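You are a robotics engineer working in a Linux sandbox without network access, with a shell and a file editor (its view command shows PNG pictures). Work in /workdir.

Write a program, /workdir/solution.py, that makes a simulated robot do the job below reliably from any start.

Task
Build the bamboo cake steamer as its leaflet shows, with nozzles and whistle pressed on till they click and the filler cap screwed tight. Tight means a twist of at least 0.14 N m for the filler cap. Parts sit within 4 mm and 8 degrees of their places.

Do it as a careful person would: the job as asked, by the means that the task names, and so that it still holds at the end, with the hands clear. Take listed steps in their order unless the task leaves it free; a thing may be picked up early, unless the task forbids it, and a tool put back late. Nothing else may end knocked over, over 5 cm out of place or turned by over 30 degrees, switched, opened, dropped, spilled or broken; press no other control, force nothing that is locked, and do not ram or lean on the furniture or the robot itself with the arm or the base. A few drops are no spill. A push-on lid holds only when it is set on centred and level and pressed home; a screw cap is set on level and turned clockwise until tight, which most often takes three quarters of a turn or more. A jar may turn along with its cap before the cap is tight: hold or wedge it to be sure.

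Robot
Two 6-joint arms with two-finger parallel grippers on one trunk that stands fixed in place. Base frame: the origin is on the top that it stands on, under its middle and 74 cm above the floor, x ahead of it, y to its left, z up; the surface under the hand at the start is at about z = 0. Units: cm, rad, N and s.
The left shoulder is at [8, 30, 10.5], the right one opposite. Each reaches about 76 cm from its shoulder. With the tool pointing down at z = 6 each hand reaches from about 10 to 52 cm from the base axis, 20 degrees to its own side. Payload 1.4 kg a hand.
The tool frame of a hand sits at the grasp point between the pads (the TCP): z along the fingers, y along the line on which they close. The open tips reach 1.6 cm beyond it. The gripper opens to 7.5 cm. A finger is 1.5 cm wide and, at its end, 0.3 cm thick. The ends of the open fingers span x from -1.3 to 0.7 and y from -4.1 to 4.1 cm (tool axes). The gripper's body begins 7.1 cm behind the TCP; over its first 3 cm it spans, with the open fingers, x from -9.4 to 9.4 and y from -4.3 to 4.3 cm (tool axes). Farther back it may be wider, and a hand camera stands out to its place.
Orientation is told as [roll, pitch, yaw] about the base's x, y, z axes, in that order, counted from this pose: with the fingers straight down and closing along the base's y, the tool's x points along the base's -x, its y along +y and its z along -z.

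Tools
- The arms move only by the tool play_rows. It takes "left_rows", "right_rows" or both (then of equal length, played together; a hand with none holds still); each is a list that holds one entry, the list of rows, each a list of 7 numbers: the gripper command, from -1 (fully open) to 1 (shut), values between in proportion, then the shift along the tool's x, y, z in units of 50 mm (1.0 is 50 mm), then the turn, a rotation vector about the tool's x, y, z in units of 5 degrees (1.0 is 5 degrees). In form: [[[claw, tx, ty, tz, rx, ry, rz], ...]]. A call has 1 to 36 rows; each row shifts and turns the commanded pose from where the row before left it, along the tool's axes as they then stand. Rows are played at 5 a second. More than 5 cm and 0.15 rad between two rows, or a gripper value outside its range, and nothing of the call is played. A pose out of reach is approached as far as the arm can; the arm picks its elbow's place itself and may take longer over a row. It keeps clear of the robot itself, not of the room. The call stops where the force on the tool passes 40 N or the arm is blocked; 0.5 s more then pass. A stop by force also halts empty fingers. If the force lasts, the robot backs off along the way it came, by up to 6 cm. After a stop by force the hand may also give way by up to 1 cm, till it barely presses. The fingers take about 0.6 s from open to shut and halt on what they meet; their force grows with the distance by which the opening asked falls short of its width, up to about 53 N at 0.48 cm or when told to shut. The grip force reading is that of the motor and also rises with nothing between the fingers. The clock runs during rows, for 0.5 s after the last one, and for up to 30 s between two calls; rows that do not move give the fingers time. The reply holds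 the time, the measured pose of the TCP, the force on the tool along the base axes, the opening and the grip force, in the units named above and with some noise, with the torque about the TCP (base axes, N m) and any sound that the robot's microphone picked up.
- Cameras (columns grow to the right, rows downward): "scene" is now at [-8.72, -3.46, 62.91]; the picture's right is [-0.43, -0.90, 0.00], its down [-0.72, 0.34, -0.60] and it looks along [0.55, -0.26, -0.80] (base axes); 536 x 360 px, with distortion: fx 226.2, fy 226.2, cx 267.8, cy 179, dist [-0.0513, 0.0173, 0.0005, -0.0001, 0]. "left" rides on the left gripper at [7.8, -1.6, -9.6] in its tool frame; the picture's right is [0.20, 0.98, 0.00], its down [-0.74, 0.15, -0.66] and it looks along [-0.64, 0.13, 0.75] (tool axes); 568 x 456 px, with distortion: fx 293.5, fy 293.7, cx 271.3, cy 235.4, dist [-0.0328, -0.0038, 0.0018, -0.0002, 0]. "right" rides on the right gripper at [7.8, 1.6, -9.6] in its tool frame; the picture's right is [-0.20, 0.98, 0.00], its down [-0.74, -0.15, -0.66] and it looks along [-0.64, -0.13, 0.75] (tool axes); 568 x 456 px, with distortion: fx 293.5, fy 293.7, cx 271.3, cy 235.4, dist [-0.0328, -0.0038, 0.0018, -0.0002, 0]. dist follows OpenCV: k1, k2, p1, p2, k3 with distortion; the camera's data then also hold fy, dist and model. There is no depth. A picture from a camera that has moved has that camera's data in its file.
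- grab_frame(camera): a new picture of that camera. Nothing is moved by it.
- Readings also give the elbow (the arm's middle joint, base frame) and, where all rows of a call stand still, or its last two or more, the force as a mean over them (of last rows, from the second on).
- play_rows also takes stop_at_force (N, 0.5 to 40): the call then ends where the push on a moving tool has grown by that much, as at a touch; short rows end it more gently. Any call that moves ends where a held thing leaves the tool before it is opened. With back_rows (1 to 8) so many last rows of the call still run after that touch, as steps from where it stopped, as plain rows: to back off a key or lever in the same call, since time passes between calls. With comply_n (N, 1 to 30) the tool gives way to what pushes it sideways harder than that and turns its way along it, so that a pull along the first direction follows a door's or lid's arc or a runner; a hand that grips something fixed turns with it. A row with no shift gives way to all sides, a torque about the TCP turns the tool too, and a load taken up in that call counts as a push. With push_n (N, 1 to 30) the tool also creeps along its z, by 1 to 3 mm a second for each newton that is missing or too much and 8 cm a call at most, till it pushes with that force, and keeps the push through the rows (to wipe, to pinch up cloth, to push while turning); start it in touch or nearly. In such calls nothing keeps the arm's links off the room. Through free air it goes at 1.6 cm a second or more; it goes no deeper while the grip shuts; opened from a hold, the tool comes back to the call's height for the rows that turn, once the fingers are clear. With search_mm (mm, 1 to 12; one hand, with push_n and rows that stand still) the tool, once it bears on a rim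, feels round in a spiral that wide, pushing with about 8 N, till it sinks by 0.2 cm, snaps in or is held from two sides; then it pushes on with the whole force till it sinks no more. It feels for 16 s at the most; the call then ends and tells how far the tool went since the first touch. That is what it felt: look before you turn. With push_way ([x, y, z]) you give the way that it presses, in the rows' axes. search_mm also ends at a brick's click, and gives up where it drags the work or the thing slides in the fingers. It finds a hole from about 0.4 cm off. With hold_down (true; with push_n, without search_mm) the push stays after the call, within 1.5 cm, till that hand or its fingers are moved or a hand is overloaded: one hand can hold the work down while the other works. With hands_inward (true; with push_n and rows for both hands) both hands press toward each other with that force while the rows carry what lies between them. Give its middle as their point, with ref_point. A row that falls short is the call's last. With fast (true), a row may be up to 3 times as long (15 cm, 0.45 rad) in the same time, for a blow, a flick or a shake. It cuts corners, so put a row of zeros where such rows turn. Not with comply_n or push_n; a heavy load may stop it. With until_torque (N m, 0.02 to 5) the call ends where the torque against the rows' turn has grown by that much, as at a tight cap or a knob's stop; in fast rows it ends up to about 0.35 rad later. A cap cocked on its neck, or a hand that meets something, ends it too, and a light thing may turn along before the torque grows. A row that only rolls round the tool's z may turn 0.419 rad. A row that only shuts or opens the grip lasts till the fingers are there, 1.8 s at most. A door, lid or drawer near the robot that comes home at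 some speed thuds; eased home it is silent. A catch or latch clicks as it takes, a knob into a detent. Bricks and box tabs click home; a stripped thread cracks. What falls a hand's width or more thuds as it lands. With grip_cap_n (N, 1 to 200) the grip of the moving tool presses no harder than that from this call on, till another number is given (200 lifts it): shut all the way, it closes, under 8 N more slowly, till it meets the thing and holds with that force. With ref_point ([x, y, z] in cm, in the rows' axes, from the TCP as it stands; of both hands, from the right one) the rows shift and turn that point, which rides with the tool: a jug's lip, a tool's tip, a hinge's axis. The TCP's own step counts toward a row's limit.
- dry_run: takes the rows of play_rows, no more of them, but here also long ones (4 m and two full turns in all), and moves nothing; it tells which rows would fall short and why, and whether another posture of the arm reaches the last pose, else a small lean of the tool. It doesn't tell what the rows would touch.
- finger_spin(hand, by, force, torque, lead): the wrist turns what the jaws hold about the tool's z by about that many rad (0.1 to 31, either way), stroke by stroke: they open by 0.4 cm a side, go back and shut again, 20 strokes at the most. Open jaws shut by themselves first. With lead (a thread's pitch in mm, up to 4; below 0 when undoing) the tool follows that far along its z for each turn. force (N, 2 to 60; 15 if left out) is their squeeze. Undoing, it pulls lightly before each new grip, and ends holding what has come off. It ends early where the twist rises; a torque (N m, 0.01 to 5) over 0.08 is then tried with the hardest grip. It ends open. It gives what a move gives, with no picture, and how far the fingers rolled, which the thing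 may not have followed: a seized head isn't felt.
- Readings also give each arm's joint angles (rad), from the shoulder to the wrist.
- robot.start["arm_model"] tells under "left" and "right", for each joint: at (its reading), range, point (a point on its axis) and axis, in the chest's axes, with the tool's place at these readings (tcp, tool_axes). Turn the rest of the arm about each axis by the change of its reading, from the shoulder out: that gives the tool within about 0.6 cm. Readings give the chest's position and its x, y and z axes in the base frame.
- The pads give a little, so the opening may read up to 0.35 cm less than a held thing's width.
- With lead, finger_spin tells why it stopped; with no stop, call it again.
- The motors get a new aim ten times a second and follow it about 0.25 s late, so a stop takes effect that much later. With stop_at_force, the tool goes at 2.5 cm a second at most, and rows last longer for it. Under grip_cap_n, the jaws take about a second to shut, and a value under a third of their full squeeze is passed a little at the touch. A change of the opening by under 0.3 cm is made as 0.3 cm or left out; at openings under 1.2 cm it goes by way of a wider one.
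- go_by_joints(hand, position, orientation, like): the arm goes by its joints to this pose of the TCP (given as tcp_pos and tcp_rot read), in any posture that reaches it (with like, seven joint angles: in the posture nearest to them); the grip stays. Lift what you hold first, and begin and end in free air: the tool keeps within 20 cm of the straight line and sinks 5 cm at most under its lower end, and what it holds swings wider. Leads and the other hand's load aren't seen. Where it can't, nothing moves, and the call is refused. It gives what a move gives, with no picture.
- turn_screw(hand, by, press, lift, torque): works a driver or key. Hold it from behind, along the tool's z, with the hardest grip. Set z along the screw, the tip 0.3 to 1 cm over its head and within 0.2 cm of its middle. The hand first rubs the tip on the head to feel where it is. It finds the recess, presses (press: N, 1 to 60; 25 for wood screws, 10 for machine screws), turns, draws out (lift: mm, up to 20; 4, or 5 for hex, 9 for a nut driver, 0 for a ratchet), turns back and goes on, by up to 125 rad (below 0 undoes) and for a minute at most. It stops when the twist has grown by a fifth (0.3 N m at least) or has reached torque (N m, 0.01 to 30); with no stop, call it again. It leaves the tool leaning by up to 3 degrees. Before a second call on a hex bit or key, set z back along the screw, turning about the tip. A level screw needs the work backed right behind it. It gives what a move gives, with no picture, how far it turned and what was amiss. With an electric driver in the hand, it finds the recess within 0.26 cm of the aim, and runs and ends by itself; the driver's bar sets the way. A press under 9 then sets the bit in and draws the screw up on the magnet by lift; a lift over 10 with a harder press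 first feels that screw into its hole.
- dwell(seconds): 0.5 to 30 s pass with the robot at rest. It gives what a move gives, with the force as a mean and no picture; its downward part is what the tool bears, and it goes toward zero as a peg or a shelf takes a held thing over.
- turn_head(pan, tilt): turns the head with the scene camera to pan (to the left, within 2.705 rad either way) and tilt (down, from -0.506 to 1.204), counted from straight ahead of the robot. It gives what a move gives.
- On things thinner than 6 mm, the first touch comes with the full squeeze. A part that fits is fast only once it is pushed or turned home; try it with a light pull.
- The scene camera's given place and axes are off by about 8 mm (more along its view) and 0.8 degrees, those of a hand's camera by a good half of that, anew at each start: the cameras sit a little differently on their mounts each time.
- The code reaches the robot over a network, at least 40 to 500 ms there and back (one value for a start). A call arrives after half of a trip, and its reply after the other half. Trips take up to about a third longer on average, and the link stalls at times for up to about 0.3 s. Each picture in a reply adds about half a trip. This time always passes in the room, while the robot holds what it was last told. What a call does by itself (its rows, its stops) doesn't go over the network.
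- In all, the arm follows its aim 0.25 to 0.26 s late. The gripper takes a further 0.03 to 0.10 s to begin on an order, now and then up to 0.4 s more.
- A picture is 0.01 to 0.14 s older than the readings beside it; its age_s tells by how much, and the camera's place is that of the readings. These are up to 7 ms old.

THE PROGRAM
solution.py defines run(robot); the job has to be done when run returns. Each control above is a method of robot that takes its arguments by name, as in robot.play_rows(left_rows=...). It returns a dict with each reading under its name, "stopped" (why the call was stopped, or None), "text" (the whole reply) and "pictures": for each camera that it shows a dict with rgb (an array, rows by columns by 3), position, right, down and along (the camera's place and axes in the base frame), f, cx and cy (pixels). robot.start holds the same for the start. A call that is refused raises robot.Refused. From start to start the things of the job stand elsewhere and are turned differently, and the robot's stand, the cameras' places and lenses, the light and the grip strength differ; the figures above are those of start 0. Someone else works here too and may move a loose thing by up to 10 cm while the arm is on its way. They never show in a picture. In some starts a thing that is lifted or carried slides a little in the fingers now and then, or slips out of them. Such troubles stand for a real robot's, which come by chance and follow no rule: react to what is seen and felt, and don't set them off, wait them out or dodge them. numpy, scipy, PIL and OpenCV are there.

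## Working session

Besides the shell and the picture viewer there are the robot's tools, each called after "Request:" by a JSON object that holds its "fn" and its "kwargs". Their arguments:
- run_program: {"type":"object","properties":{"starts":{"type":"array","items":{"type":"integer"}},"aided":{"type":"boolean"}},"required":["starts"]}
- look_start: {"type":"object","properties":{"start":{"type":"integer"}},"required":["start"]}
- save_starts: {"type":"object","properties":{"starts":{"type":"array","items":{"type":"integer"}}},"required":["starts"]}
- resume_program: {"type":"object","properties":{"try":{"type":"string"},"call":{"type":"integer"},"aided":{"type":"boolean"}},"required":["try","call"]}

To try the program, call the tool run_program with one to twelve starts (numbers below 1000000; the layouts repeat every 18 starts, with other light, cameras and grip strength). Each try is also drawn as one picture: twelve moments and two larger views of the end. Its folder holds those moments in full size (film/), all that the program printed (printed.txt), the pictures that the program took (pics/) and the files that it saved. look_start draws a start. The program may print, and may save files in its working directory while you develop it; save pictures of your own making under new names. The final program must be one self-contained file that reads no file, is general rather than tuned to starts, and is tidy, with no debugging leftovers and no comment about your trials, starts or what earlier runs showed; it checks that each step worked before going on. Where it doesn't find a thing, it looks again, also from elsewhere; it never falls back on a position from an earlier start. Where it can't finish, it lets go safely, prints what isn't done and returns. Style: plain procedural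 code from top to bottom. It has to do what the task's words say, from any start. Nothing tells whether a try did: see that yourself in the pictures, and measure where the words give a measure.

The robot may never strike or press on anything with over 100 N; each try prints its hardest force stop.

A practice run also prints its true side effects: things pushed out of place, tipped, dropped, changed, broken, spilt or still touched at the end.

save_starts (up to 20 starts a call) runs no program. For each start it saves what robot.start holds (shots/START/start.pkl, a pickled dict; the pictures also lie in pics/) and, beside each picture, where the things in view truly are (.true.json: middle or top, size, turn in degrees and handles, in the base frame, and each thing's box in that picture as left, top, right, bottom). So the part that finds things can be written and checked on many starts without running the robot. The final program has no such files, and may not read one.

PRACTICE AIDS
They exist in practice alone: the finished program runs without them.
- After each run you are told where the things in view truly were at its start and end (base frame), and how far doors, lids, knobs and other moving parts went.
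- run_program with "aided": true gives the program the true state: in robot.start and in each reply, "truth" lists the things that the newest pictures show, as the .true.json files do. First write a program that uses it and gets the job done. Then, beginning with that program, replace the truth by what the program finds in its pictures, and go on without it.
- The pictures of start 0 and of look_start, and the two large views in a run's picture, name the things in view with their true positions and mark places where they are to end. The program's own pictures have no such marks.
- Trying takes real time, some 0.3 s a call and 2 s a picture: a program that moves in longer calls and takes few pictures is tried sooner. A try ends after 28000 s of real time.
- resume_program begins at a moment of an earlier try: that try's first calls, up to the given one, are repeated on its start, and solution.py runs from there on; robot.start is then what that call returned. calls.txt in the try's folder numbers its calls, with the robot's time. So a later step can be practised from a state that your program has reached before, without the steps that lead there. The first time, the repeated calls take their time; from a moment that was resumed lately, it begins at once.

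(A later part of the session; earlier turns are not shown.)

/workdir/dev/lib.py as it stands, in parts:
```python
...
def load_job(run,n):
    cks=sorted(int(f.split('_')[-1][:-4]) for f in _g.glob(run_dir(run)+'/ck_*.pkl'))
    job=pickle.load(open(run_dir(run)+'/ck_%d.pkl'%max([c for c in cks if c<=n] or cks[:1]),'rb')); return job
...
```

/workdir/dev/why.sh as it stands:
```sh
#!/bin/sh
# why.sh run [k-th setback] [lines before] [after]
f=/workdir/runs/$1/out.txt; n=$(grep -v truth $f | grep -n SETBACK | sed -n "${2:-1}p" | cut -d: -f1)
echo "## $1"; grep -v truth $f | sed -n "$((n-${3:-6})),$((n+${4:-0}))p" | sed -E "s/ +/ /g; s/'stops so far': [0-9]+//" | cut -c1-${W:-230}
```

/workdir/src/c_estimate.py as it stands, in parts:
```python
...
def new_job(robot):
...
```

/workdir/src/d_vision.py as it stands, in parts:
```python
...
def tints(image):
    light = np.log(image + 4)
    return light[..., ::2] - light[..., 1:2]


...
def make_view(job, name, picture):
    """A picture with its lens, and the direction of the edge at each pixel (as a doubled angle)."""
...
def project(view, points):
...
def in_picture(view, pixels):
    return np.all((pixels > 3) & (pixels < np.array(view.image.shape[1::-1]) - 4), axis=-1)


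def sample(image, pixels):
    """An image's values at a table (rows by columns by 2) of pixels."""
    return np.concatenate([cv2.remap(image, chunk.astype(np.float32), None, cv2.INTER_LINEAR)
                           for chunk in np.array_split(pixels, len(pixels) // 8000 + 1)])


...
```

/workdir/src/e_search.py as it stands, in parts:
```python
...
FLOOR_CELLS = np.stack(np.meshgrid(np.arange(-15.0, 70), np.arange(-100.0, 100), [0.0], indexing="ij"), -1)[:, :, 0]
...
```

Request:
{"fn": "run_program", "kwargs": {"starts": [36,37,38,40,41,45,47,48,49,50,52,53], "aided": true}}

```text
start 36: the program ran to its end; ended at 294 s after 119 calls; force stops 4, the hardest at 56 N; side effects: none; picture: runs/020_start36/film.png
truly, at the start (base frame, cm): steamer boiler middle [36.0, -33.8, 4.0], turned 176.0 degrees; steam deck middle [20.8, 1.5, 2.6], turned -83.0 degrees; sieve cup middle [12.2, -49.2, 1.6], turned -105.0 degrees; bamboo tube middle [34.4, 14.0, 3.5], turned -83.0 degrees; tube stopper middle [40.3, -49.2, 2.0], turned -90.0 degrees; sieve cup middle [32.3, -56.4, 2.0], turned -90.0 degrees; bamboo tube middle [35.3, 6.9, 3.5], turned -83.0 degrees; tube stopper middle [40.3, -56.4, 2.0], turned -90.0 degrees; sieve cup middle [14.3, -62.0, 1.6], turned -72.0 degrees; bamboo tube middle [36.1, -0.3, 3.5], turned -83.0 degrees; tube stopper middle [40.3, -63.6, 2.0], turned -90.0 degrees; sieve cup middle [32.3, -70.8, 2.0], turned -90.0 degrees; bamboo tube middle [50.9, -15.2, 3.1], turned 93.0 degrees; tube stopper middle [40.3, -70.8, 2.0], turned -90.0 degrees; push rod middle [48.1, -68.0, 4.5], turned -90.0 degrees; steam nozzle middle [26.2, -47.0, 2.0], turned 55.0 degrees
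truly, at the end (base frame, cm): steamer boiler middle [36.0, -33.8, 4.0], turned 176.0 degrees; steam deck middle [20.8, 1.5, 2.6], turned -83.0 degrees; sieve cup middle [12.2, -49.2, 1.6], turned -105.0 degrees; bamboo tube middle [34.4, 14.0, 3.5], turned -83.0 degrees; tube stopper middle [40.3, -49.2, 2.0], turned -90.0 degrees; sieve cup middle [32.3, -56.4, 2.0], turned -90.0 degrees; bamboo tube middle [35.3, 6.9, 3.5], turned -83.0 degrees; tube stopper middle [40.3, -56.4, 2.0], turned -90.0 degrees; sieve cup middle [14.3, -62.0, 1.6], turned -72.0 degrees; bamboo tube middle [36.1, -0.3, 3.5], turned -83.0 degrees; tube stopper middle [40.3, -63.6, 2.0], turned -90.0 degrees; bamboo tube middle [50.9, -15.2, 3.1], turned 93.0 degrees; tube stopper middle [40.3, -70.8, 2.0], turned -90.0 degrees; push rod middle [48.1, -68.0, 4.5], turned -90.0 degrees; steam nozzle middle [26.2, -47.0, 2.0], turned 55.0 degrees; steam nozzle middle [26.6, -54.5, 2.0], turned 108.0 degrees
Setback: the arm was stopped on its way
Setback: the arm was stopped on its way
Setback: the arm was stopped on its way
Setback: the arm fell short of its goal
Setback: the arm was stopped on its way
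Not done: deck, whistle, cap, tightening, nozzle, nozzle, nozzle, nozzle, rod, cup, cup, cup, cup, tube, tube, tube, tube, stopper, stopper, stopper, stopper

start 37: the program ran to its end; ended at 858 s after 439 calls; force stops 0; side effects: none; picture: runs/020_start37/film.png
truly, at the start (base frame, cm): steamer boiler middle [35.5, 18.1, 4.0], turned -89.0 degrees; steam deck middle [26.0, 49.0, 2.6], turned -88.0 degrees; sieve cup middle [32.3, -4.2, 2.0], turned -90.0 degrees; bamboo tube middle [40.7, 60.2, 3.5], turned -88.0 degrees; tube stopper middle [40.3, -4.2, 2.0], turned -90.0 degrees; sieve cup middle [16.4, -0.4, 1.6], turned -56.0 degrees; bamboo tube middle [40.9, 53.0, 3.5], turned -88.0 degrees; tube stopper middle [40.3, -11.4, 2.0], turned -90.0 degrees; sieve cup middle [25.2, -13.5, 2.0], turned 1.0 degrees; bamboo tube middle [41.1, 45.8, 3.5], turned -88.0 degrees; tube stopper middle [40.3, -18.6, 2.0], turned -90.0 degrees; sieve cup middle [32.3, -25.8, 2.0], turned -90.0 degrees; bamboo tube middle [47.7, 18.4, 3.1], turned 177.0 degrees; tube stopper middle [40.3, -25.8, 2.0], turned -90.0 degrees; push rod middle [48.1, -23.0, 4.5], turned -90.0 degrees; steam nozzle middle [31.8, -14.5, 2.0], turned 20.0 degrees
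truly, at the end (base frame, cm): steamer boiler middle [35.5, 18.1, 4.0], turned -89.0 degrees; steam deck middle [35.5, 18.2, 9.4], turned -89.0 degrees; sieve cup middle [31.8, 21.5, 11.5], turned -54.0 degrees; bamboo tube middle [31.7, 28.1, 15.0], turned -121.0 degrees; tube stopper middle [32.1, 15.0, 18.9], turned -81.0 degrees; sieve cup middle [31.9, 14.9, 11.5], turned -17.0 degrees; bamboo tube middle [32.0, 8.3, 15.0], turned -160.0 degrees; tube stopper middle [31.8, 28.2, 18.9], turned -52.0 degrees; sieve cup middle [31.9, 28.1, 11.5], turned 28.0 degrees; bamboo tube middle [32.0, 21.5, 15.0], turned -136.0 degrees; tube stopper middle [32.0, 21.6, 18.9], turned -51.0 degrees; sieve cup middle [32.0, 8.3, 11.5], turned -43.0 degrees; bamboo tube middle [32.0, 15.0, 15.0], turned 97.0 degrees; tube stopper middle [32.1, 8.3, 18.9], turned -34.0 degrees; push rod middle [40.3, 13.3, 12.4], turned -1.0 degrees; steam nozzle middle [31.9, 14.9, 9.9], turned 86.0 degrees
Setback: things have changed round the tube
Setback: things have changed round the tube
Setback: things have changed round the stopper
The steamer is built.

start 38: the program ran to its end; ended at 835 s after 405 calls; force stops 0; side effects: none; picture: runs/020_start38/film.png
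truly, at the start (base frame, cm): steamer boiler middle [31.4, 12.3, 4.0], turned 80.0 degrees; steam deck middle [27.3, 45.1, 2.6], turned -84.0 degrees; sieve cup middle [29.5, -7.9, 2.0], turned 15.0 degrees; bamboo tube middle [41.2, 57.4, 3.5], turned -84.0 degrees; tube stopper middle [40.3, -9.2, 2.0], turned -90.0 degrees; sieve cup middle [32.3, -16.4, 2.0], turned -90.0 degrees; bamboo tube middle [41.9, 50.2, 3.5], turned -84.0 degrees; tube stopper middle [40.3, -16.4, 2.0], turned -90.0 degrees; sieve cup middle [23.3, -15.0, 2.0], turned -17.0 degrees; bamboo tube middle [42.6, 43.0, 3.5], turned -84.0 degrees; tube stopper middle [40.3, -23.6, 2.0], turned -90.0 degrees; sieve cup middle [32.3, -30.8, 2.0], turned -90.0 degrees; bamboo tube middle [46.0, 10.7, 3.1], turned -104.0 degrees; tube stopper middle [40.3, -30.8, 2.0], turned -90.0 degrees; push rod middle [48.1, -28.0, 4.5], turned -90.0 degrees; steam nozzle middle [14.5, -13.9, 1.6], turned 132.0 degrees
truly, at the end (base frame, cm): steamer boiler middle [31.4, 12.3, 4.0], turned 80.0 degrees; steam deck middle [31.4, 12.3, 9.4], turned -101.0 degrees; sieve cup middle [29.8, 22.7, 11.5], turned 11.0 degrees; bamboo tube middle [28.5, 16.3, 15.0], turned -148.0 degrees; tube stopper middle [28.6, 16.2, 18.9], turned -89.0 degrees; sieve cup middle [27.3, 9.8, 11.5], turned -54.0 degrees; bamboo tube middle [25.9, 3.4, 15.0], turned -158.0 degrees; tube stopper middle [30.0, 22.7, 18.9], turned -58.0 degrees; sieve cup middle [28.5, 16.2, 11.5], turned 11.0 degrees; bamboo tube middle [29.8, 22.8, 15.0], turned -118.0 degrees; tube stopper middle [27.3, 10.0, 18.9], turned -38.0 degrees; sieve cup middle [25.9, 3.3, 11.5], turned -32.0 degrees; bamboo tube middle [27.3, 9.9, 15.0], turned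 -94.0 degrees; tube stopper middle [25.9, 3.4, 18.9], turned -34.0 degrees; push rod middle [35.1, 6.5, 12.4], turned -47.0 degrees; steam nozzle middle [29.8, 22.7, 9.9], turned -171.0 degrees
Setback: things have changed round the stopper
The steamer is built.

start 40: the program ran to its end; ended at 694 s after 299 calls; force stops 0; side effects: none; picture: runs/020_start40/film.png
truly, at the start (base frame, cm): steamer boiler middle [32.1, 6.0, 4.0], turned 149.0 degrees; steam deck middle [22.1, 42.8, 2.6], turned -92.0 degrees; sieve cup middle [27.3, -14.2, 2.0], turned -90.0 degrees; bamboo tube middle [37.4, 53.2, 3.5], turned -92.0 degrees; tube stopper middle [35.3, -14.2, 2.0], turned -90.0 degrees; sieve cup middle [9.8, -15.1, 1.6], turned -8.0 degrees; bamboo tube middle [37.2, 46.0, 3.5], turned -92.0 degrees; tube stopper middle [35.3, -21.4, 2.0], turned -90.0 degrees; sieve cup middle [27.6, -27.2, 2.0], turned 82.0 degrees; bamboo tube middle [37.0, 38.8, 3.5], turned -92.0 degrees; tube stopper middle [35.3, -28.6, 2.0], turned -90.0 degrees; sieve cup middle [27.3, -35.8, 2.0], turned -90.0 degrees; bamboo tube middle [40.8, 33.2, 3.5], turned -82.0 degrees; tube stopper middle [35.3, -35.8, 2.0], turned -90.0 degrees; push rod middle [43.1, -33.0, 4.5], turned -90.0 degrees; steam nozzle middle [24.1, -20.8, 2.0], turned 29.0 degrees
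truly, at the end (base frame, cm): steamer boiler middle [32.2, 6.0, 4.0], turned 149.0 degrees; steam deck middle [32.0, 6.0, 9.4], turned -31.0 degrees; sieve cup middle [27.3, -14.2, 2.0], turned -90.0 degrees; bamboo tube middle [37.4, 53.2, 3.5], turned -92.0 degrees; tube stopper middle [35.3, -14.2, 2.0], turned -90.0 degrees; sieve cup middle [9.8, -15.1, 1.6], turned -8.0 degrees; bamboo tube middle [37.2, 46.0, 3.5], turned -92.0 degrees; tube stopper middle [35.3, -21.4, 2.0], turned -90.0 degrees; sieve cup middle [27.6, -27.2, 2.0], turned 82.0 degrees; bamboo tube middle [36.9, 38.8, 3.5], turned -92.0 degrees; tube stopper middle [35.3, -28.6, 2.0], turned -90.0 degrees; sieve cup middle [27.3, -35.8, 2.0], turned -90.0 degrees; bamboo tube middle [40.8, 33.2, 3.5], turned -82.0 degrees; tube stopper middle [35.3, -35.8, 2.0], turned -90.0 degrees; push rod middle [43.1, -33.0, 4.5], turned -90.0 degrees; steam nozzle middle [27.4, 4.5, 9.9], turned 92.0 degrees
Setback: things have changed round the nozzle
Setback: the nozzle does not go home
Setback: the fingers did not get round the nozzle
Setback: the fingers did not get round the nozzle
Setback: the fingers did not get round the nozzle
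Not done: nozzle, rod, cup, cup, cup, cup, tube, tube, tube, tube, stopper, stopper, stopper, stopper

start 41: the program ran to its end; ended at 811 s after 324 calls; force stops 0; side effects: none; picture: runs/020_start41/film.png
truly, at the start (base frame, cm): steamer boiler middle [33.9, 15.9, 4.0], turned -92.0 degrees; steam deck middle [26.6, 48.8, 2.6], turned -83.0 degrees; sieve cup middle [11.9, -7.2, 1.6], turned -101.0 degrees; bamboo tube middle [40.1, 61.5, 3.5], turned -83.0 degrees; tube stopper middle [40.3, -4.2, 2.0], turned -90.0 degrees; sieve cup middle [31.0, -15.7, 2.0], turned 103.0 degrees; bamboo tube middle [41.0, 54.3, 3.5], turned -83.0 degrees; tube stopper middle [40.3, -11.4, 2.0], turned -90.0 degrees; sieve cup middle [17.6, -18.5, 1.6], turned 110.0 degrees; bamboo tube middle [41.9, 47.2, 3.5], turned -83.0 degrees; tube stopper middle [40.3, -18.6, 2.0], turned -90.0 degrees; sieve cup middle [32.3, -25.8, 2.0], turned -90.0 degrees; bamboo tube middle [50.6, 16.0, 3.1], turned 108.0 degrees; tube stopper middle [40.3, -25.8, 2.0], turned -90.0 degrees; push rod middle [48.1, -23.0, 4.5], turned -90.0 degrees; steam nozzle middle [31.9, -8.3, 2.0], turned -79.0 degrees
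truly, at the end (base frame, cm): steamer boiler middle [33.9, 15.9, 4.0], turned -92.0 degrees; steam deck middle [33.9, 16.0, 9.4], turned -93.0 degrees; sieve cup middle [30.9, 26.0, 11.5], turned -35.0 degrees; bamboo tube middle [40.1, 61.5, 3.5], turned -83.0 degrees; tube stopper middle [40.3, -4.2, 2.0], turned -90.0 degrees; sieve cup middle [30.2, 12.9, 11.5], turned 138.0 degrees; bamboo tube middle [41.0, 54.3, 3.5], turned -83.0 degrees; tube stopper middle [40.3, -11.4, 2.0], turned -90.0 degrees; sieve cup middle [0.6, -12.9, 1.6], turned 123.0 degrees; bamboo tube middle [41.9, 47.2, 3.5], turned -83.0 degrees; tube stopper middle [40.3, -18.6, 2.0], turned -90.0 degrees; sieve cup middle [29.9, 6.3, 11.5], turned -48.0 degrees; bamboo tube middle [50.6, 16.0, 3.1], turned 108.0 degrees; tube stopper middle [40.3, -25.8, 2.0], turned -90.0 degrees; push rod middle [38.5, 10.7, 12.4], turned -44.0 degrees; steam nozzle middle [30.2, 12.9, 10.0], turned -62.0 degrees
Setback: the arm was stopped on its way
Setback: things have changed round the cup
Setback: the arm was stopped on its way
Setback: things have changed round the cup
Setback: the arm was stopped on its way
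Not done: cup, tube, tube, tube, tube, stopper, stopper, stopper, stopper

start 45: the program ran to its end; ended at 757 s after 338 calls; force stops 0; side effects: none; picture: runs/020_start45/film.png
truly, at the start (base frame, cm): steamer boiler middle [22.3, 2.5, 4.0], turned 31.0 degrees; steam deck middle [24.8, 35.8, 2.6], turned -94.0 degrees; sieve cup middle [12.5, -17.0, 1.6], turned -39.0 degrees; bamboo tube middle [40.6, 45.5, 3.5], turned -94.0 degrees; tube stopper middle [35.3, -19.2, 2.0], turned -90.0 degrees; sieve cup middle [27.3, -26.4, 2.0], turned -90.0 degrees; bamboo tube middle [40.0, 38.3, 3.5], turned -94.0 degrees; tube stopper middle [35.3, -26.4, 2.0], turned -90.0 degrees; sieve cup middle [27.3, -33.6, 2.0], turned -90.0 degrees; bamboo tube middle [39.5, 31.1, 3.5], turned -94.0 degrees; tube stopper middle [35.3, -33.6, 2.0], turned -90.0 degrees; sieve cup middle [27.3, -40.8, 2.0], turned -90.0 degrees; bamboo tube middle [44.5, 13.1, 3.1], turned -125.0 degrees; tube stopper middle [35.3, -40.8, 2.0], turned -90.0 degrees; push rod middle [43.1, -38.0, 4.5], turned -90.0 degrees; steam nozzle middle [24.6, -19.5, 2.0], turned -110.0 degrees
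truly, at the end (base frame, cm): steamer boiler middle [22.3, 2.5, 4.0], turned 31.0 degrees; steam deck middle [22.2, 2.4, 9.4], turned -149.0 degrees; sieve cup middle [12.5, -17.0, 1.6], turned -39.0 degrees; bamboo tube middle [40.6, 45.5, 3.5], turned -94.0 degrees; tube stopper middle [35.3, -19.2, 2.0], turned -90.0 degrees; sieve cup middle [11.9, 0.4, 11.5], turned -26.0 degrees; bamboo tube middle [40.0, 38.3, 3.5], turned -94.0 degrees; tube stopper middle [35.3, -26.4, 2.0], turned -90.0 degrees; sieve cup middle [23.2, 7.3, 11.5], turned 6.0 degrees; bamboo tube middle [39.5, 31.1, 3.5], turned -94.0 degrees; tube stopper middle [35.3, -33.6, 2.0], turned -90.0 degrees; sieve cup middle [17.5, 3.8, 11.5], turned 42.0 degrees; bamboo tube middle [44.5, 13.1, 3.1], turned -125.0 degrees; tube stopper middle [35.3, -40.8, 2.0], turned -90.0 degrees; push rod middle [20.4, -4.3, 12.4], turned -24.0 degrees; steam nozzle middle [28.8, 10.7, 10.0], turned -60.0 degrees
Setback: the fingers did not get round the cup
Setback: the fingers did not get round the cup
Setback: the fingers did not get round the cup
Setback: the fingers did not get round the cup
Setback: the fingers did not get round the cup
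Not done: cup, tube, tube, tube, tube, stopper, stopper, stopper, stopper

start 47: the program ran to its end; ended at 877 s after 458 calls; force stops 0; side effects: none; picture: runs/020_start47/film.png
truly, at the start (base frame, cm): steamer boiler middle [36.5, 12.4, 4.0], turned 169.0 degrees; steam deck middle [27.8, 46.9, 2.6], turned -89.0 degrees; sieve cup middle [32.3, -9.2, 2.0], turned -90.0 degrees; bamboo tube middle [42.7, 57.9, 3.5], turned -89.0 degrees; tube stopper middle [40.3, -9.2, 2.0], turned -90.0 degrees; sieve cup middle [32.3, -16.4, 2.0], turned -90.0 degrees; bamboo tube middle [42.8, 50.7, 3.5], turned -89.0 degrees; tube stopper middle [40.3, -16.4, 2.0], turned -90.0 degrees; sieve cup middle [10.0, -9.2, 1.6], turned -135.0 degrees; bamboo tube middle [42.9, 43.5, 3.5], turned -89.0 degrees; tube stopper middle [40.3, -23.6, 2.0], turned -90.0 degrees; sieve cup middle [32.3, -30.8, 2.0], turned -90.0 degrees; bamboo tube middle [55.5, 37.3, 3.1], turned -23.0 degrees; tube stopper middle [40.3, -30.8, 2.0], turned -90.0 degrees; push rod middle [48.1, -28.0, 4.5], turned -90.0 degrees; steam nozzle middle [23.8, -7.2, 2.0], turned 165.0 degrees
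truly, at the end (base frame, cm): steamer boiler middle [36.6, 12.4, 4.0], turned 168.0 degrees; steam deck middle [36.5, 12.5, 9.4], turned 169.0 degrees; sieve cup middle [34.0, 16.7, 11.5], turned -53.0 degrees; bamboo tube middle [34.0, 16.7, 15.0], turned -152.0 degrees; tube stopper middle [27.4, 18.0, 18.9], turned -75.0 degrees; sieve cup middle [47.0, 14.0, 11.5], turned -48.0 degrees; bamboo tube middle [27.4, 17.9, 15.0], turned -146.0 degrees; tube stopper middle [47.3, 14.1, 18.9], turned -58.0 degrees; sieve cup middle [40.5, 15.4, 11.5], turned -64.0 degrees; bamboo tube middle [40.5, 15.4, 15.0], turned -129.0 degrees; tube stopper middle [40.5, 15.5, 18.9], turned -2.0 degrees; sieve cup middle [27.5, 18.0, 11.5], turned -24.0 degrees; bamboo tube middle [47.1, 14.1, 15.0], turned -49.0 degrees; tube stopper middle [34.1, 16.8, 18.9], turned 7.0 degrees; push rod middle [30.6, 8.8, 12.4], turned -30.0 degrees; steam nozzle middle [34.0, 16.7, 9.9], turned -154.0 degrees
The steamer is built.

start 48: the program ran to its end; ended at 941 s after 473 calls; force stops 0; side effects: none; picture: runs/020_start48/film.png
truly, at the start (base frame, cm): steamer boiler middle [28.1, 11.5, 4.0], turned 24.0 degrees; steam deck middle [28.7, 46.1, 2.6], turned -93.0 degrees; sieve cup middle [23.2, -25.7, 2.0], turned -94.0 degrees; bamboo tube middle [44.2, 56.1, 3.5], turned -93.0 degrees; tube stopper middle [40.3, -9.2, 2.0], turned -90.0 degrees; sieve cup middle [32.3, -16.4, 2.0], turned -90.0 degrees; bamboo tube middle [43.9, 48.9, 3.5], turned -93.0 degrees; tube stopper middle [40.3, -16.4, 2.0], turned -90.0 degrees; sieve cup middle [30.1, -24.0, 2.0], turned -76.0 degrees; bamboo tube middle [43.5, 41.7, 3.5], turned -93.0 degrees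; tube stopper middle [40.3, -23.6, 2.0], turned -90.0 degrees; sieve cup middle [32.3, -30.8, 2.0], turned -90.0 degrees; bamboo tube middle [48.2, 4.8, 3.1], turned 46.0 degrees; tube stopper middle [40.3, -30.8, 2.0], turned -90.0 degrees; push rod middle [48.1, -28.0, 4.5], turned -90.0 degrees; steam nozzle middle [21.7, -15.7, 2.0], turned 157.0 degrees
truly, at the end (base frame, cm): steamer boiler middle [28.1, 11.6, 4.0], turned 24.0 degrees; steam deck middle [28.1, 11.7, 9.4], turned -156.0 degrees; sieve cup middle [17.7, 10.9, 11.5], turned -9.0 degrees; bamboo tube middle [29.7, 16.3, 15.0], turned -162.0 degrees; tube stopper middle [29.6, 16.4, 18.9], turned -79.0 degrees; sieve cup middle [35.7, 19.1, 11.5], turned -49.0 degrees; bamboo tube middle [23.7, 13.8, 15.0], turned -164.0 degrees; tube stopper middle [36.0, 19.1, 18.9], turned -46.0 degrees; sieve cup middle [29.7, 16.3, 11.5], turned -28.0 degrees; bamboo tube middle [35.9, 19.2, 15.0], turned -123.0 degrees; tube stopper middle [17.9, 10.9, 18.9], turned -28.0 degrees; sieve cup middle [23.7, 13.7, 11.5], turned 16.0 degrees; bamboo tube middle [17.8, 10.9, 15.0], turned 74.0 degrees; tube stopper middle [23.8, 13.9, 18.9], turned -24.0 degrees; push rod middle [25.6, 5.2, 12.4], turned -31.0 degrees; filler cap middle [37.5, 11.6, 9.5], turned 124.0 degrees
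Setback: the whistle does not go home
The steamer is built.

start 49: the program ran to its end; ended at 772 s after 396 calls; force stops 0; side effects: none; picture: runs/020_start49/film.png
truly, at the start (base frame, cm): steamer boiler middle [28.6, 12.1, 4.0], turned 4.0 degrees; steam deck middle [28.0, 44.7, 2.6], turned -98.0 degrees; sieve cup middle [32.3, -9.2, 2.0], turned -90.0 degrees; bamboo tube middle [44.4, 53.3, 3.5], turned -98.0 degrees; tube stopper middle [40.3, -9.2, 2.0], turned -90.0 degrees; sieve cup middle [25.5, -8.9, 2.0], turned -8.0 degrees; bamboo tube middle [43.4, 46.2, 3.5], turned -98.0 degrees; tube stopper middle [40.3, -16.4, 2.0], turned -90.0 degrees; sieve cup middle [17.7, -20.1, 1.6], turned 0.0 degrees; bamboo tube middle [42.4, 39.0, 3.5], turned -98.0 degrees; tube stopper middle [40.3, -23.6, 2.0], turned -90.0 degrees; sieve cup middle [32.3, -30.8, 2.0], turned -90.0 degrees; bamboo tube middle [48.4, 23.0, 3.1], turned -165.0 degrees; tube stopper middle [40.3, -30.8, 2.0], turned -90.0 degrees; push rod middle [48.1, -28.0, 4.5], turned -90.0 degrees; steam nozzle middle [4.9, -12.0, 1.6], turned -145.0 degrees
truly, at the end (base frame, cm): steamer boiler middle [28.6, 12.1, 4.0], turned 4.0 degrees; steam deck middle [28.7, 12.1, 9.4], turned -176.0 degrees; sieve cup middle [38.3, 16.3, 11.5], turned -67.0 degrees; bamboo tube middle [31.9, 16.0, 15.0], turned -153.0 degrees; tube stopper middle [38.4, 16.3, 18.9], turned -71.0 degrees; sieve cup middle [31.8, 15.9, 11.5], turned 37.0 degrees; bamboo tube middle [18.6, 15.3, 15.0], turned -170.0 degrees; tube stopper middle [32.0, 16.1, 18.9], turned -61.0 degrees; sieve cup middle [25.2, 15.5, 11.5], turned 36.0 degrees; bamboo tube middle [25.1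, 15.6, 15.0], turned -143.0 degrees; tube stopper middle [25.2, 15.5, 18.9], turned -34.0 degrees; sieve cup middle [18.6, 15.1, 11.5], turned -10.0 degrees; bamboo tube middle [38.4, 16.3, 15.0], turned 179.0 degrees; tube stopper middle [18.7, 15.3, 18.9], turned -16.0 degrees; push rod middle [24.0, 6.9, 12.4], turned -25.0 degrees; steam nozzle middle [38.3, 16.3, 9.9], turned -61.0 degrees
The steamer is built.

start 50: the program ran to its end; ended at 975 s after 527 calls; force stops 4, the hardest at 58 N; side effects: none; picture: runs/020_start50/film.png
truly, at the start (base frame, cm): steamer boiler middle [23.3, 16.9, 4.0], turned 84.0 degrees; steam deck middle [21.4, 51.0, 2.6], turned -84.0 degrees; sieve cup middle [19.2, -17.6, 2.0], turned -155.0 degrees; bamboo tube middle [35.2, 63.3, 3.5], turned -84.0 degrees; tube stopper middle [35.3, -4.2, 2.0], turned -90.0 degrees; sieve cup middle [27.3, -11.4, 2.0], turned -90.0 degrees; tube stopper middle [35.3, -11.4, 2.0], turned -90.0 degrees; sieve cup middle [26.6, -18.0, 2.0], turned 76.0 degrees; bamboo tube middle [36.7, 49.0, 3.5], turned -84.0 degrees; tube stopper middle [35.3, -18.6, 2.0], turned -90.0 degrees; sieve cup middle [27.3, -25.8, 2.0], turned -90.0 degrees; bamboo tube middle [41.7, 20.1, 3.1], turned -91.0 degrees; tube stopper middle [35.3, -25.8, 2.0], turned -90.0 degrees; push rod middle [43.1, -23.0, 4.5], turned -90.0 degrees; steam nozzle middle [25.7, -4.9, 2.0], turned -117.0 degrees; steam nozzle middle [10.0, -8.9, 1.6], turned -137.0 degrees
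truly, at the end (base frame, cm): steamer boiler middle [31.0, 22.2, 4.0], turned 84.0 degrees; steam deck middle [31.0, 22.2, 9.4], turned -97.0 degrees; sieve cup middle [28.5, 32.4, 11.5], turned -59.0 degrees; bamboo tube middle [27.0, 19.3, 15.0], turned -157.0 degrees; tube stopper middle [35.3, -4.2, 2.0], turned -90.0 degrees; sieve cup middle [27.8, 25.9, 11.5], turned -32.0 degrees; bamboo tube middle [28.6, 32.3, 15.0], turned -117.0 degrees; tube stopper middle [35.3, -11.4, 2.0], turned -90.0 degrees; sieve cup middle [27.0, 19.3, 11.5], turned 70.0 degrees; bamboo tube middle [27.8, 25.8, 15.0], turned -116.0 degrees; tube stopper middle [35.3, -18.6, 2.0], turned -90.0 degrees; sieve cup middle [26.3, 12.9, 11.5], turned -18.0 degrees; bamboo tube middle [41.7, 20.1, 3.1], turned -91.0 degrees; tube stopper middle [35.3, -25.8, 2.0], turned -90.0 degrees; push rod middle [35.1, 16.7, 12.4], turned -6.0 degrees; steam nozzle middle [26.3, 12.8, 10.0], turned -93.0 degrees
Setback: the deck does not go home
Setback: the fingers did not get round the tube
Setback: the fingers did not get round the tube
Setback: the fingers did not get round the tube
Setback: the fingers did not get round the tube
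Not done: tube, stopper, stopper, stopper, stopper

start 52: the program ran to its end; ended at 943 s after 427 calls; force stops 0; side effects: none; picture: runs/020_start52/film.png
truly, at the start (base frame, cm): steamer boiler middle [30.1, 17.3, 4.0], turned -91.0 degrees; steam deck middle [16.4, 52.0, 2.6], turned -90.0 degrees; sieve cup middle [9.7, -1.4, 1.6], turned -84.0 degrees; bamboo tube middle [31.4, 62.8, 3.5], turned -90.0 degrees; tube stopper middle [35.3, -4.2, 2.0], turned -90.0 degrees; sieve cup middle [19.9, -10.6, 2.0], turned -118.0 degrees; bamboo tube middle [31.4, 55.6, 3.5], turned -90.0 degrees; tube stopper middle [35.3, -11.4, 2.0], turned -90.0 degrees; sieve cup middle [23.9, -18.0, 2.0], turned -177.0 degrees; bamboo tube middle [31.4, 48.4, 3.5], turned -90.0 degrees; tube stopper middle [35.3, -18.6, 2.0], turned -90.0 degrees; sieve cup middle [27.3, -25.8, 2.0], turned -90.0 degrees; bamboo tube middle [44.6, 21.0, 3.1], turned -85.0 degrees; tube stopper middle [35.3, -25.8, 2.0], turned -90.0 degrees; push rod middle [43.1, -23.0, 4.5], turned -90.0 degrees; steam nozzle middle [7.7, -8.3, 1.6], turned -136.0 degrees
truly, at the end (base frame, cm): steamer boiler middle [29.9, 17.4, 4.0], turned -92.0 degrees; steam deck middle [30.0, 17.3, 9.4], turned -93.0 degrees; sieve cup middle [26.3, 14.2, 11.5], turned -154.0 degrees; bamboo tube middle [26.4, 14.3, 15.0], turned 179.0 degrees; tube stopper middle [26.4, 14.3, 18.9], turned -98.0 degrees; sieve cup middle [26.8, 27.3, 11.5], turned -59.0 degrees; bamboo tube middle [26.8, 20.7, 15.0], turned 174.0 degrees; tube stopper middle [27.0, 20.6, 18.9], turned -65.0 degrees; sieve cup middle [26.7, 20.7, 11.5], turned -159.0 degrees; bamboo tube middle [25.9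, 7.7, 15.0], turned 179.0 degrees; tube stopper middle [26.9, 27.4, 18.9], turned -60.0 degrees; sieve cup middle [25.9, 7.6, 11.5], turned -13.0 degrees; bamboo tube middle [26.8, 27.4, 15.0], turned -38.0 degrees; tube stopper middle [25.9, 7.6, 18.9], turned -32.0 degrees; push rod middle [34.5, 12.1, 12.4], turned -46.0 degrees; steam nozzle middle [26.3, 14.2, 9.9], turned -68.0 degrees
Setback: the arm was stopped on its way
Setback: things have changed round the stopper
Setback: the arm was stopped on its way
The steamer is built.

start 53: the program ran to its end; ended at 1080 s after 477 calls; force stops 0; side effects: none; picture: runs/020_start53/film.png
truly, at the start (base frame, cm): steamer boiler middle [37.0, 17.7, 4.0], turned 172.0 degrees; steam deck middle [28.1, 45.6, 2.6], turned -94.0 degrees; sieve cup middle [9.5, -6.2, 1.6], turned 23.0 degrees; bamboo tube middle [43.9, 55.3, 3.5], turned -94.0 degrees; tube stopper middle [40.3, -9.2, 2.0], turned -90.0 degrees; sieve cup middle [32.3, -16.4, 2.0], turned -90.0 degrees; bamboo tube middle [43.3, 48.1, 3.5], turned -94.0 degrees; tube stopper middle [40.3, -16.4, 2.0], turned -90.0 degrees; sieve cup middle [17.2, -14.2, 1.6], turned -110.0 degrees; bamboo tube middle [42.8, 40.9, 3.5], turned -94.0 degrees; tube stopper middle [40.3, -23.6, 2.0], turned -90.0 degrees; sieve cup middle [32.3, -30.8, 2.0], turned -90.0 degrees; bamboo tube middle [50.9, -1.0, 3.1], turned -7.0 degrees; tube stopper middle [40.3, -30.8, 2.0], turned -90.0 degrees; push rod middle [48.1, -28.0, 4.5], turned -90.0 degrees; steam nozzle middle [26.8, -11.1, 2.0], turned -92.0 degrees
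truly, at the end (base frame, cm): steamer boiler middle [37.0, 17.7, 4.0], turned 171.0 degrees; steam deck middle [37.1, 17.7, 9.4], turned 172.0 degrees; sieve cup middle [34.4, 21.8, 11.5], turned 144.0 degrees; bamboo tube middle [41.1, 20.7, 15.0], turned -139.0 degrees; tube stopper middle [27.9, 22.6, 18.9], turned -61.0 degrees; sieve cup middle [27.9, 22.7, 11.5], turned -47.0 degrees; bamboo tube middle [34.4, 21.8, 15.0], turned -133.0 degrees; tube stopper middle [47.7, 19.7, 18.9], turned -56.0 degrees; sieve cup middle [47.5, 19.8, 11.5], turned -41.0 degrees; bamboo tube middle [28.0, 22.7, 15.0], turned -129.0 degrees; tube stopper middle [34.4, 21.9, 18.9], turned -18.0 degrees; sieve cup middle [41.1, 20.8, 11.5], turned 14.0 degrees; bamboo tube middle [47.6, 19.8, 15.0], turned 12.0 degrees; tube stopper middle [41.3, 20.7, 18.9], turned -9.0 degrees; push rod middle [31.5, 13.7, 12.4], turned -28.0 degrees; steam nozzle middle [41.0, 20.8, 9.9], turned 127.0 degrees
The steamer is built.
```

```bash
cd /workdir && cp -r src /tmp/src_020; for k in 1 2; do W=330 dev/why.sh 020_start36 $k 5 0; done;  W=300 dev/why.sh 020_start45 1 16 0
```

```text
## 020_start36
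 #34 t107 play r n20 [42.68, -78.93, 14.92] F [0.5, -1.2, 0.9] M [0.06, 0.01, 0.0] o 7.47 g 0.1 
 trail [0.02 0.23 0.06] [0.14 0.06 0.16] tool (43.28 -78.08 12.90 y-109 l135.2) 
 #35 LOOK right ?boi0:15 ?tub17:0 ?cup16:0 lost: ['boi0', 'cup16', 'tub17', 'cup20']
 #36 t113 play r n23 [28.34, -85.73, 15.66] F [0.0, 0.2, -0.5] M [0.03, 0.01, -0.02] o 7.47 g 0.0 stopped in row 23 (right hand): the force on the tool passed its limit at 40 N (the readings are from after the stop) {'stops so far': '1, the hardest at 40 N'}
 trail [0. 0. 0.] [0. 0. 0.] tool (29.08 -84.60 12.90 y-18 l139.8) 
 SETBACK the arm was stopped on its way
## 020_start36
 #62 t176 play r n14 [10.67, -63.89, 14.8] F [-0.3, 1.3, 0.3] M [0.01, 0.04, -0.03] o 7.47 g 0.0 {'stops so far': '1, the hardest at 40 N'}
 trail [-0.03 0.17 0.11] [-0.3 -0.09 0.37] tool (12.05 -63.03 13.63 y-137 l174.6) 
 #63 LOOK right cup16:79/8 ?boi0:0 ?tub17:0 lost: ['boi0', 'tub17']
 #64 t180 play r n15 [-3.61, -83.1, 14.09] F [-0.1, 1.8, -0.4] M [0.08, 0.03, 0.06] o 7.47 g 0.2 stopped in row 12 (right hand): the force on the tool passed its limit at 56 N (the readings are from after the stop) {'stops so far': '2, the hardest at 56 N'}
 trail [0. 0. 0.] [0. 0. 0.] tool (-1.68 -82.45 11.62 y-129 l148.3) 
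 SETBACK the arm was stopped on its way
## 020_start45
 plan 3.1 (28.14 10.63 9.95 y-149 l0.4)
 TAKE left cup16 (11.74 -17.21 -0.03 y-8 l0.0) grip (11.95 -17.12 3.14 y-158 l165.0)
 #287 t619 play r n21 [40.56, -29.79, 26.93] F [-0.2, -1.0, 1.0] M [0.05, -0.02, -0.01] o 7.49 g 0.0 
 trail [-0.13 -0.04 -0.18] [ 0.12 -0.04 0.07] tool (39.64 -30.04 26.87 y0 l145.1) 
 #288 t627 play l n36 [34.94, -4.26, 23.64] F [0.3, -0.6, 0.8] M [-0.02, 0.01, 0.0] o 7.46 g 0.1 
 #289 t630 play l n14 [13.41, -17.88, 8.34] F [-1.0, 1.4, -0.2] M [0.03, 0.0, -0.01] o 7.46 g 0.1 
 trail [ 0.01 -0.25 0.17] [-0.26 -0.1 -0.12] tool (13.81 -16.59 7.09 y-158 l165.0) 
 #290 LOOK left cup16:75/3 lost: []
 #291 t632 play l n5 [12.79, -18.06, 7.05] F [-0.3, 2.2, -1.1] M [-0.06, -0.02, -0.02] o 7.46 g 0.1 {'left hand out of reach, approached as far as the arm can': 'row 2 (row 2: the arm would meet the other arm; short by 0.7 cm and 0.0 rad)'}
 trail [0. 0. 0.] [0. 0. 0.] tool (13.30 -16.73 5.63 y-158 l165.2) 
 #292 t632 play l n4 [12.71, -18.05, 7.02] F [0.1, -0.5, 0.3] M [0.03, 0.02, -0.02] o 7.46 g 0.0 {'left hand out of reach, approached as far as the arm can': 'row 1 (row 1: the arm would meet the other arm; short by 0.8 cm and 0.0 rad)'}
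 trail [0. 0. 0.] [0. 0. 0.] tool (13.23 -16.72 5.60 y-158 l165.3) 
 #293 t633 play l n3 [12.71, -18.05, 7.01] F [0.5, -0.2, 0.1] M [0.01, 0.0, 0.02] o 7.46 g 0.1 
 trail [ 0. 0. -0.01] [ 0.1 0.04 -0.09] tool (13.23 -16.72 5.59 y-158 l165.3) 
 #294 t634 play l n3 [13.2, -17.74, 8.28] F [0.6, 0.6, -0.2] M [-0.01, -0.01, 0.05] o 7.46 g 0.0 
 trail [-0.12 -0.13 -0.08] [ 0.23 -0.06 0.2 ] tool (13.67 -16.46 6.88 y-158 l165.2) 
 SETBACK the fingers did not get round the cup
```

```bash
cd /workdir && grep "LOOK scene" runs/020_start36/out.txt | head -4 | grep -oE "^ *#[0-9]+|.boi0:[0-9]+|lost.*" | paste -sd' ' | cut -c1-600; python3 - <<'E'
import sys; sys.path.insert(0,'dev')
from lib import *
import glob
for d in sorted(glob.glob('runs/020_*')+glob.glob('runs/014_*')):
    r=d.split('/')[-1]; job=load_job(r,9999); s=int(r.split('start')[1])
    T=json.load(open(f'shots/{s%18}/pics/000_scene.true.json'))['things']; rod=[t for t in T if t['name']=='push rod'][0]['centre']
    print(s, 'right-rod %.0f back-rod %.0f'%(job.floor.right-rod[1], job.floor.back-rod[0]),end=' | ')
E
python3 dev/ov.py 020_start36 3 0.95 $(grep "LOOK scene" runs/020_start36/out.txt | head -3 | grep -oE "^ *#[0-9]+" | tr -d '# ')
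```

```text
#5 ?boi0:0 lost: ['boi0', 'dec1', 'rod3', 'whi4', 'tub5', 'noz7', 'cup8', 'tub9', 'sto10', 'noz11', 'cup12', 'tub13', 'sto14', 'noz15', 'cup16', 'tub17', 'sto18', 'noz19', 'cup20'] #7 ?boi0:0 lost: ['boi0', 'rod3', 'whi4', 'tub5', 'noz7', 'cup8', 'tub9', 'sto10', 'noz11', 'cup12', 'tub13', 'sto14', 'noz15', 'cup16', 'tub17', 'sto18', 'noz19', 'cup20']  #23 ?boi0:0 lost: ['boi0', 'cup16', 'tub17', 'noz19', 'cup20'] #38 ?boi0:0 lost: ['boi0', 'cup16', 'tub17', 'cup20']
18 right-rod -20 back-rod 10 | 19 right-rod -20 back-rod 10 | 20 right-rod -20 back-rod 11 | 22 right-rod -19 back-rod 12 | 23 right-rod -20 back-rod 12 | 24 right-rod -19 back-rod 11 | 25 right-rod -19 back-rod 11 | 27 right-rod -62 back-rod 6 | 28 right-rod -19 back-rod 11 | 29 right-rod -20 back-rod 10 | 32 right-rod -21 back-rod 12 | 34 right-rod -21 back-rod 9 | 36 right-rod -32 back-rod 1 | 37 right-rod -19 back-rod 11 | 38 right-rod -19 back-rod 12 | 40 right-rod -20 back-rod 14 | 41 right-rod -19 back-rod 12 | 45 right-rod -20 back-rod 21 | 47 right-rod -20 back-rod 11 | 48 right-rod -19 back-rod 10 | 49 right-rod -19 back-rod 12 | 50 right-rod -19 back-rod 12 | 52 right-rod -20 back-rod 11 | 53 right-rod -20 back-rod 11 | 
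```

View /workdir/v/a.png

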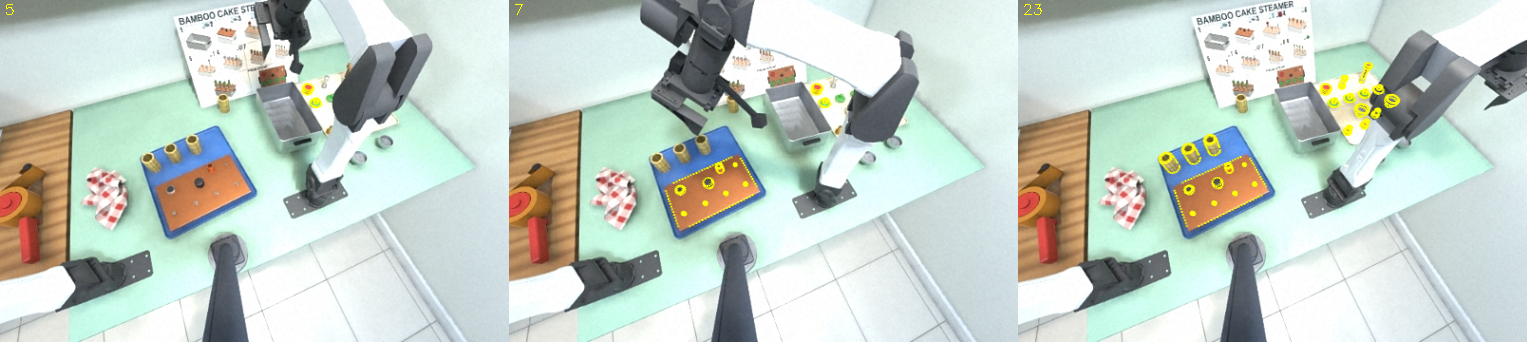

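```bash
cd /workdir/dev && cat > /tmp/t.py <<'E'
import sys; sys.path.insert(0,'/workdir/dev')
from lib import *
R=np.load('/tmp/R.npy'); order=R[np.argsort(-R[:,3])][:,0].astype(int)
for i in list(order[:5])+list(order[-2:]):
    st=pickle.load(open(f'../shots/{i}/start.pkl','rb')); job=new_job(Record(start=st)); v=make_view(job,'scene',st['pictures']['scene'])
    im=cv2.GaussianBlur(v.image,(0,0),1.5); t=tints(im)
    pole=sample(im,project(v,np.array([[-1,0,z] for z in range(12,40,2)],float))[None])[0]
    px=project(v,FLOOR_CELLS[5:70,50:150]); c=sample(im,px)[in_picture(v,px)]; tt=tints(c)
    g=(tt[:,0]<-.09)&(tt[:,0]>-.4)&(tt[:,1]<-.02)&(tt[:,1]>-.45)
    print(i,'pole',np.median(pole,0).round(),np.median(tints(pole),0),'sat %.2f'%(np.asarray(st['pictures']['scene']['rgb']).max(2)>=254).mean(),' '.join('%d:%s'%(lo,np.median(tt[m],0)) for lo in range(100,250,15) for m in [g&(c[:,1]>lo)&(c[:,1]<lo+15)] if m.sum()>12))
print(np.sort(R[:,3])[-12:],np.sort(R[:,9])[-6:],np.sort(R[:,15])[-6:], R[np.argsort(-R[:,15])[:3],0], R[np.argsort(-R[:,9])[:3],0])
E
python3 /tmp/t.py
```

```text
36 pole [ 99. 110. 121.] [-0.09  0.03] sat 0.21 100:[-0.14 -0.05] 130:[-0.16 -0.09] 145:[-0.21 -0.12] 160:[-0.22 -0.13] 175:[-0.2  -0.12] 190:[-0.22 -0.12] 205:[-0.2  -0.12] 220:[-0.21 -0.11] 235:[-0.21 -0.12]
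2010 pole [91. 95. 92.] [-0.06 -0.02] sat 0.04 100:[-0.21 -0.13] 115:[-0.19 -0.12] 130:[-0.18 -0.1 ] 145:[-0.19 -0.1 ] 160:[-0.18 -0.11] 175:[-0.19 -0.11] 190:[-0.19 -0.11] 205:[-0.19 -0.1 ] 220:[-0.19 -0.09] 235:[-0.18 -0.09]
27 pole [79. 78. 58.] [-0.04 -0.28] sat 0.04 100:[-0.2  -0.33] 115:[-0.19 -0.38] 130:[-0.19 -0.38] 145:[-0.18 -0.39] 160:[-0.18 -0.38] 175:[-0.18 -0.38] 190:[-0.18 -0.37] 205:[-0.18 -0.36] 220:[-0.18 -0.36] 235:[-0.17 -0.35]
0 pole [65. 69. 77.] [-0.09  0.09] sat 0.01 100:[-0.19 -0.08] 115:[-0.22 -0.11] 130:[-0.23 -0.1 ] 145:[-0.23 -0.11] 160:[-0.22 -0.1 ] 175:[-0.22 -0.1 ] 190:[-0.22 -0.09] 205:[-0.21 -0.09] 220:[-0.2  -0.08]
1009 pole [69. 66. 67.] [-0.02 -0.  ] sat 0.01 100:[-0.17 -0.15] 115:[-0.16 -0.14] 130:[-0.16 -0.14] 145:[-0.16 -0.14] 160:[-0.15 -0.14] 175:[-0.16 -0.13] 190:[-0.15 -0.13] 205:[-0.15 -0.12]
2003 pole [55. 55. 57.] [-0.06  0.02] sat 0.00 100:[-0.19 -0.11] 115:[-0.19 -0.11] 130:[-0.18 -0.1 ] 145:[-0.17 -0.09]
50 pole [58. 62. 59.] [-0.07 -0.05] sat 0.00 100:[-0.19 -0.14] 115:[-0.2  -0.14] 130:[-0.21 -0.13] 145:[-0.19 -0.11] 160:[-0.18 -0.1 ]
[181.04 181.1  183.31 184.26 185.52 185.71 185.86 186.94 189.6  195.18 201.72 235.32] [53.19 53.36 54.73 56.16 56.93 58.55] [54.22 54.38 54.75 55.13 56.57 63.56] [2004.   36. 2034.] [  54. 1002.   48.]
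```

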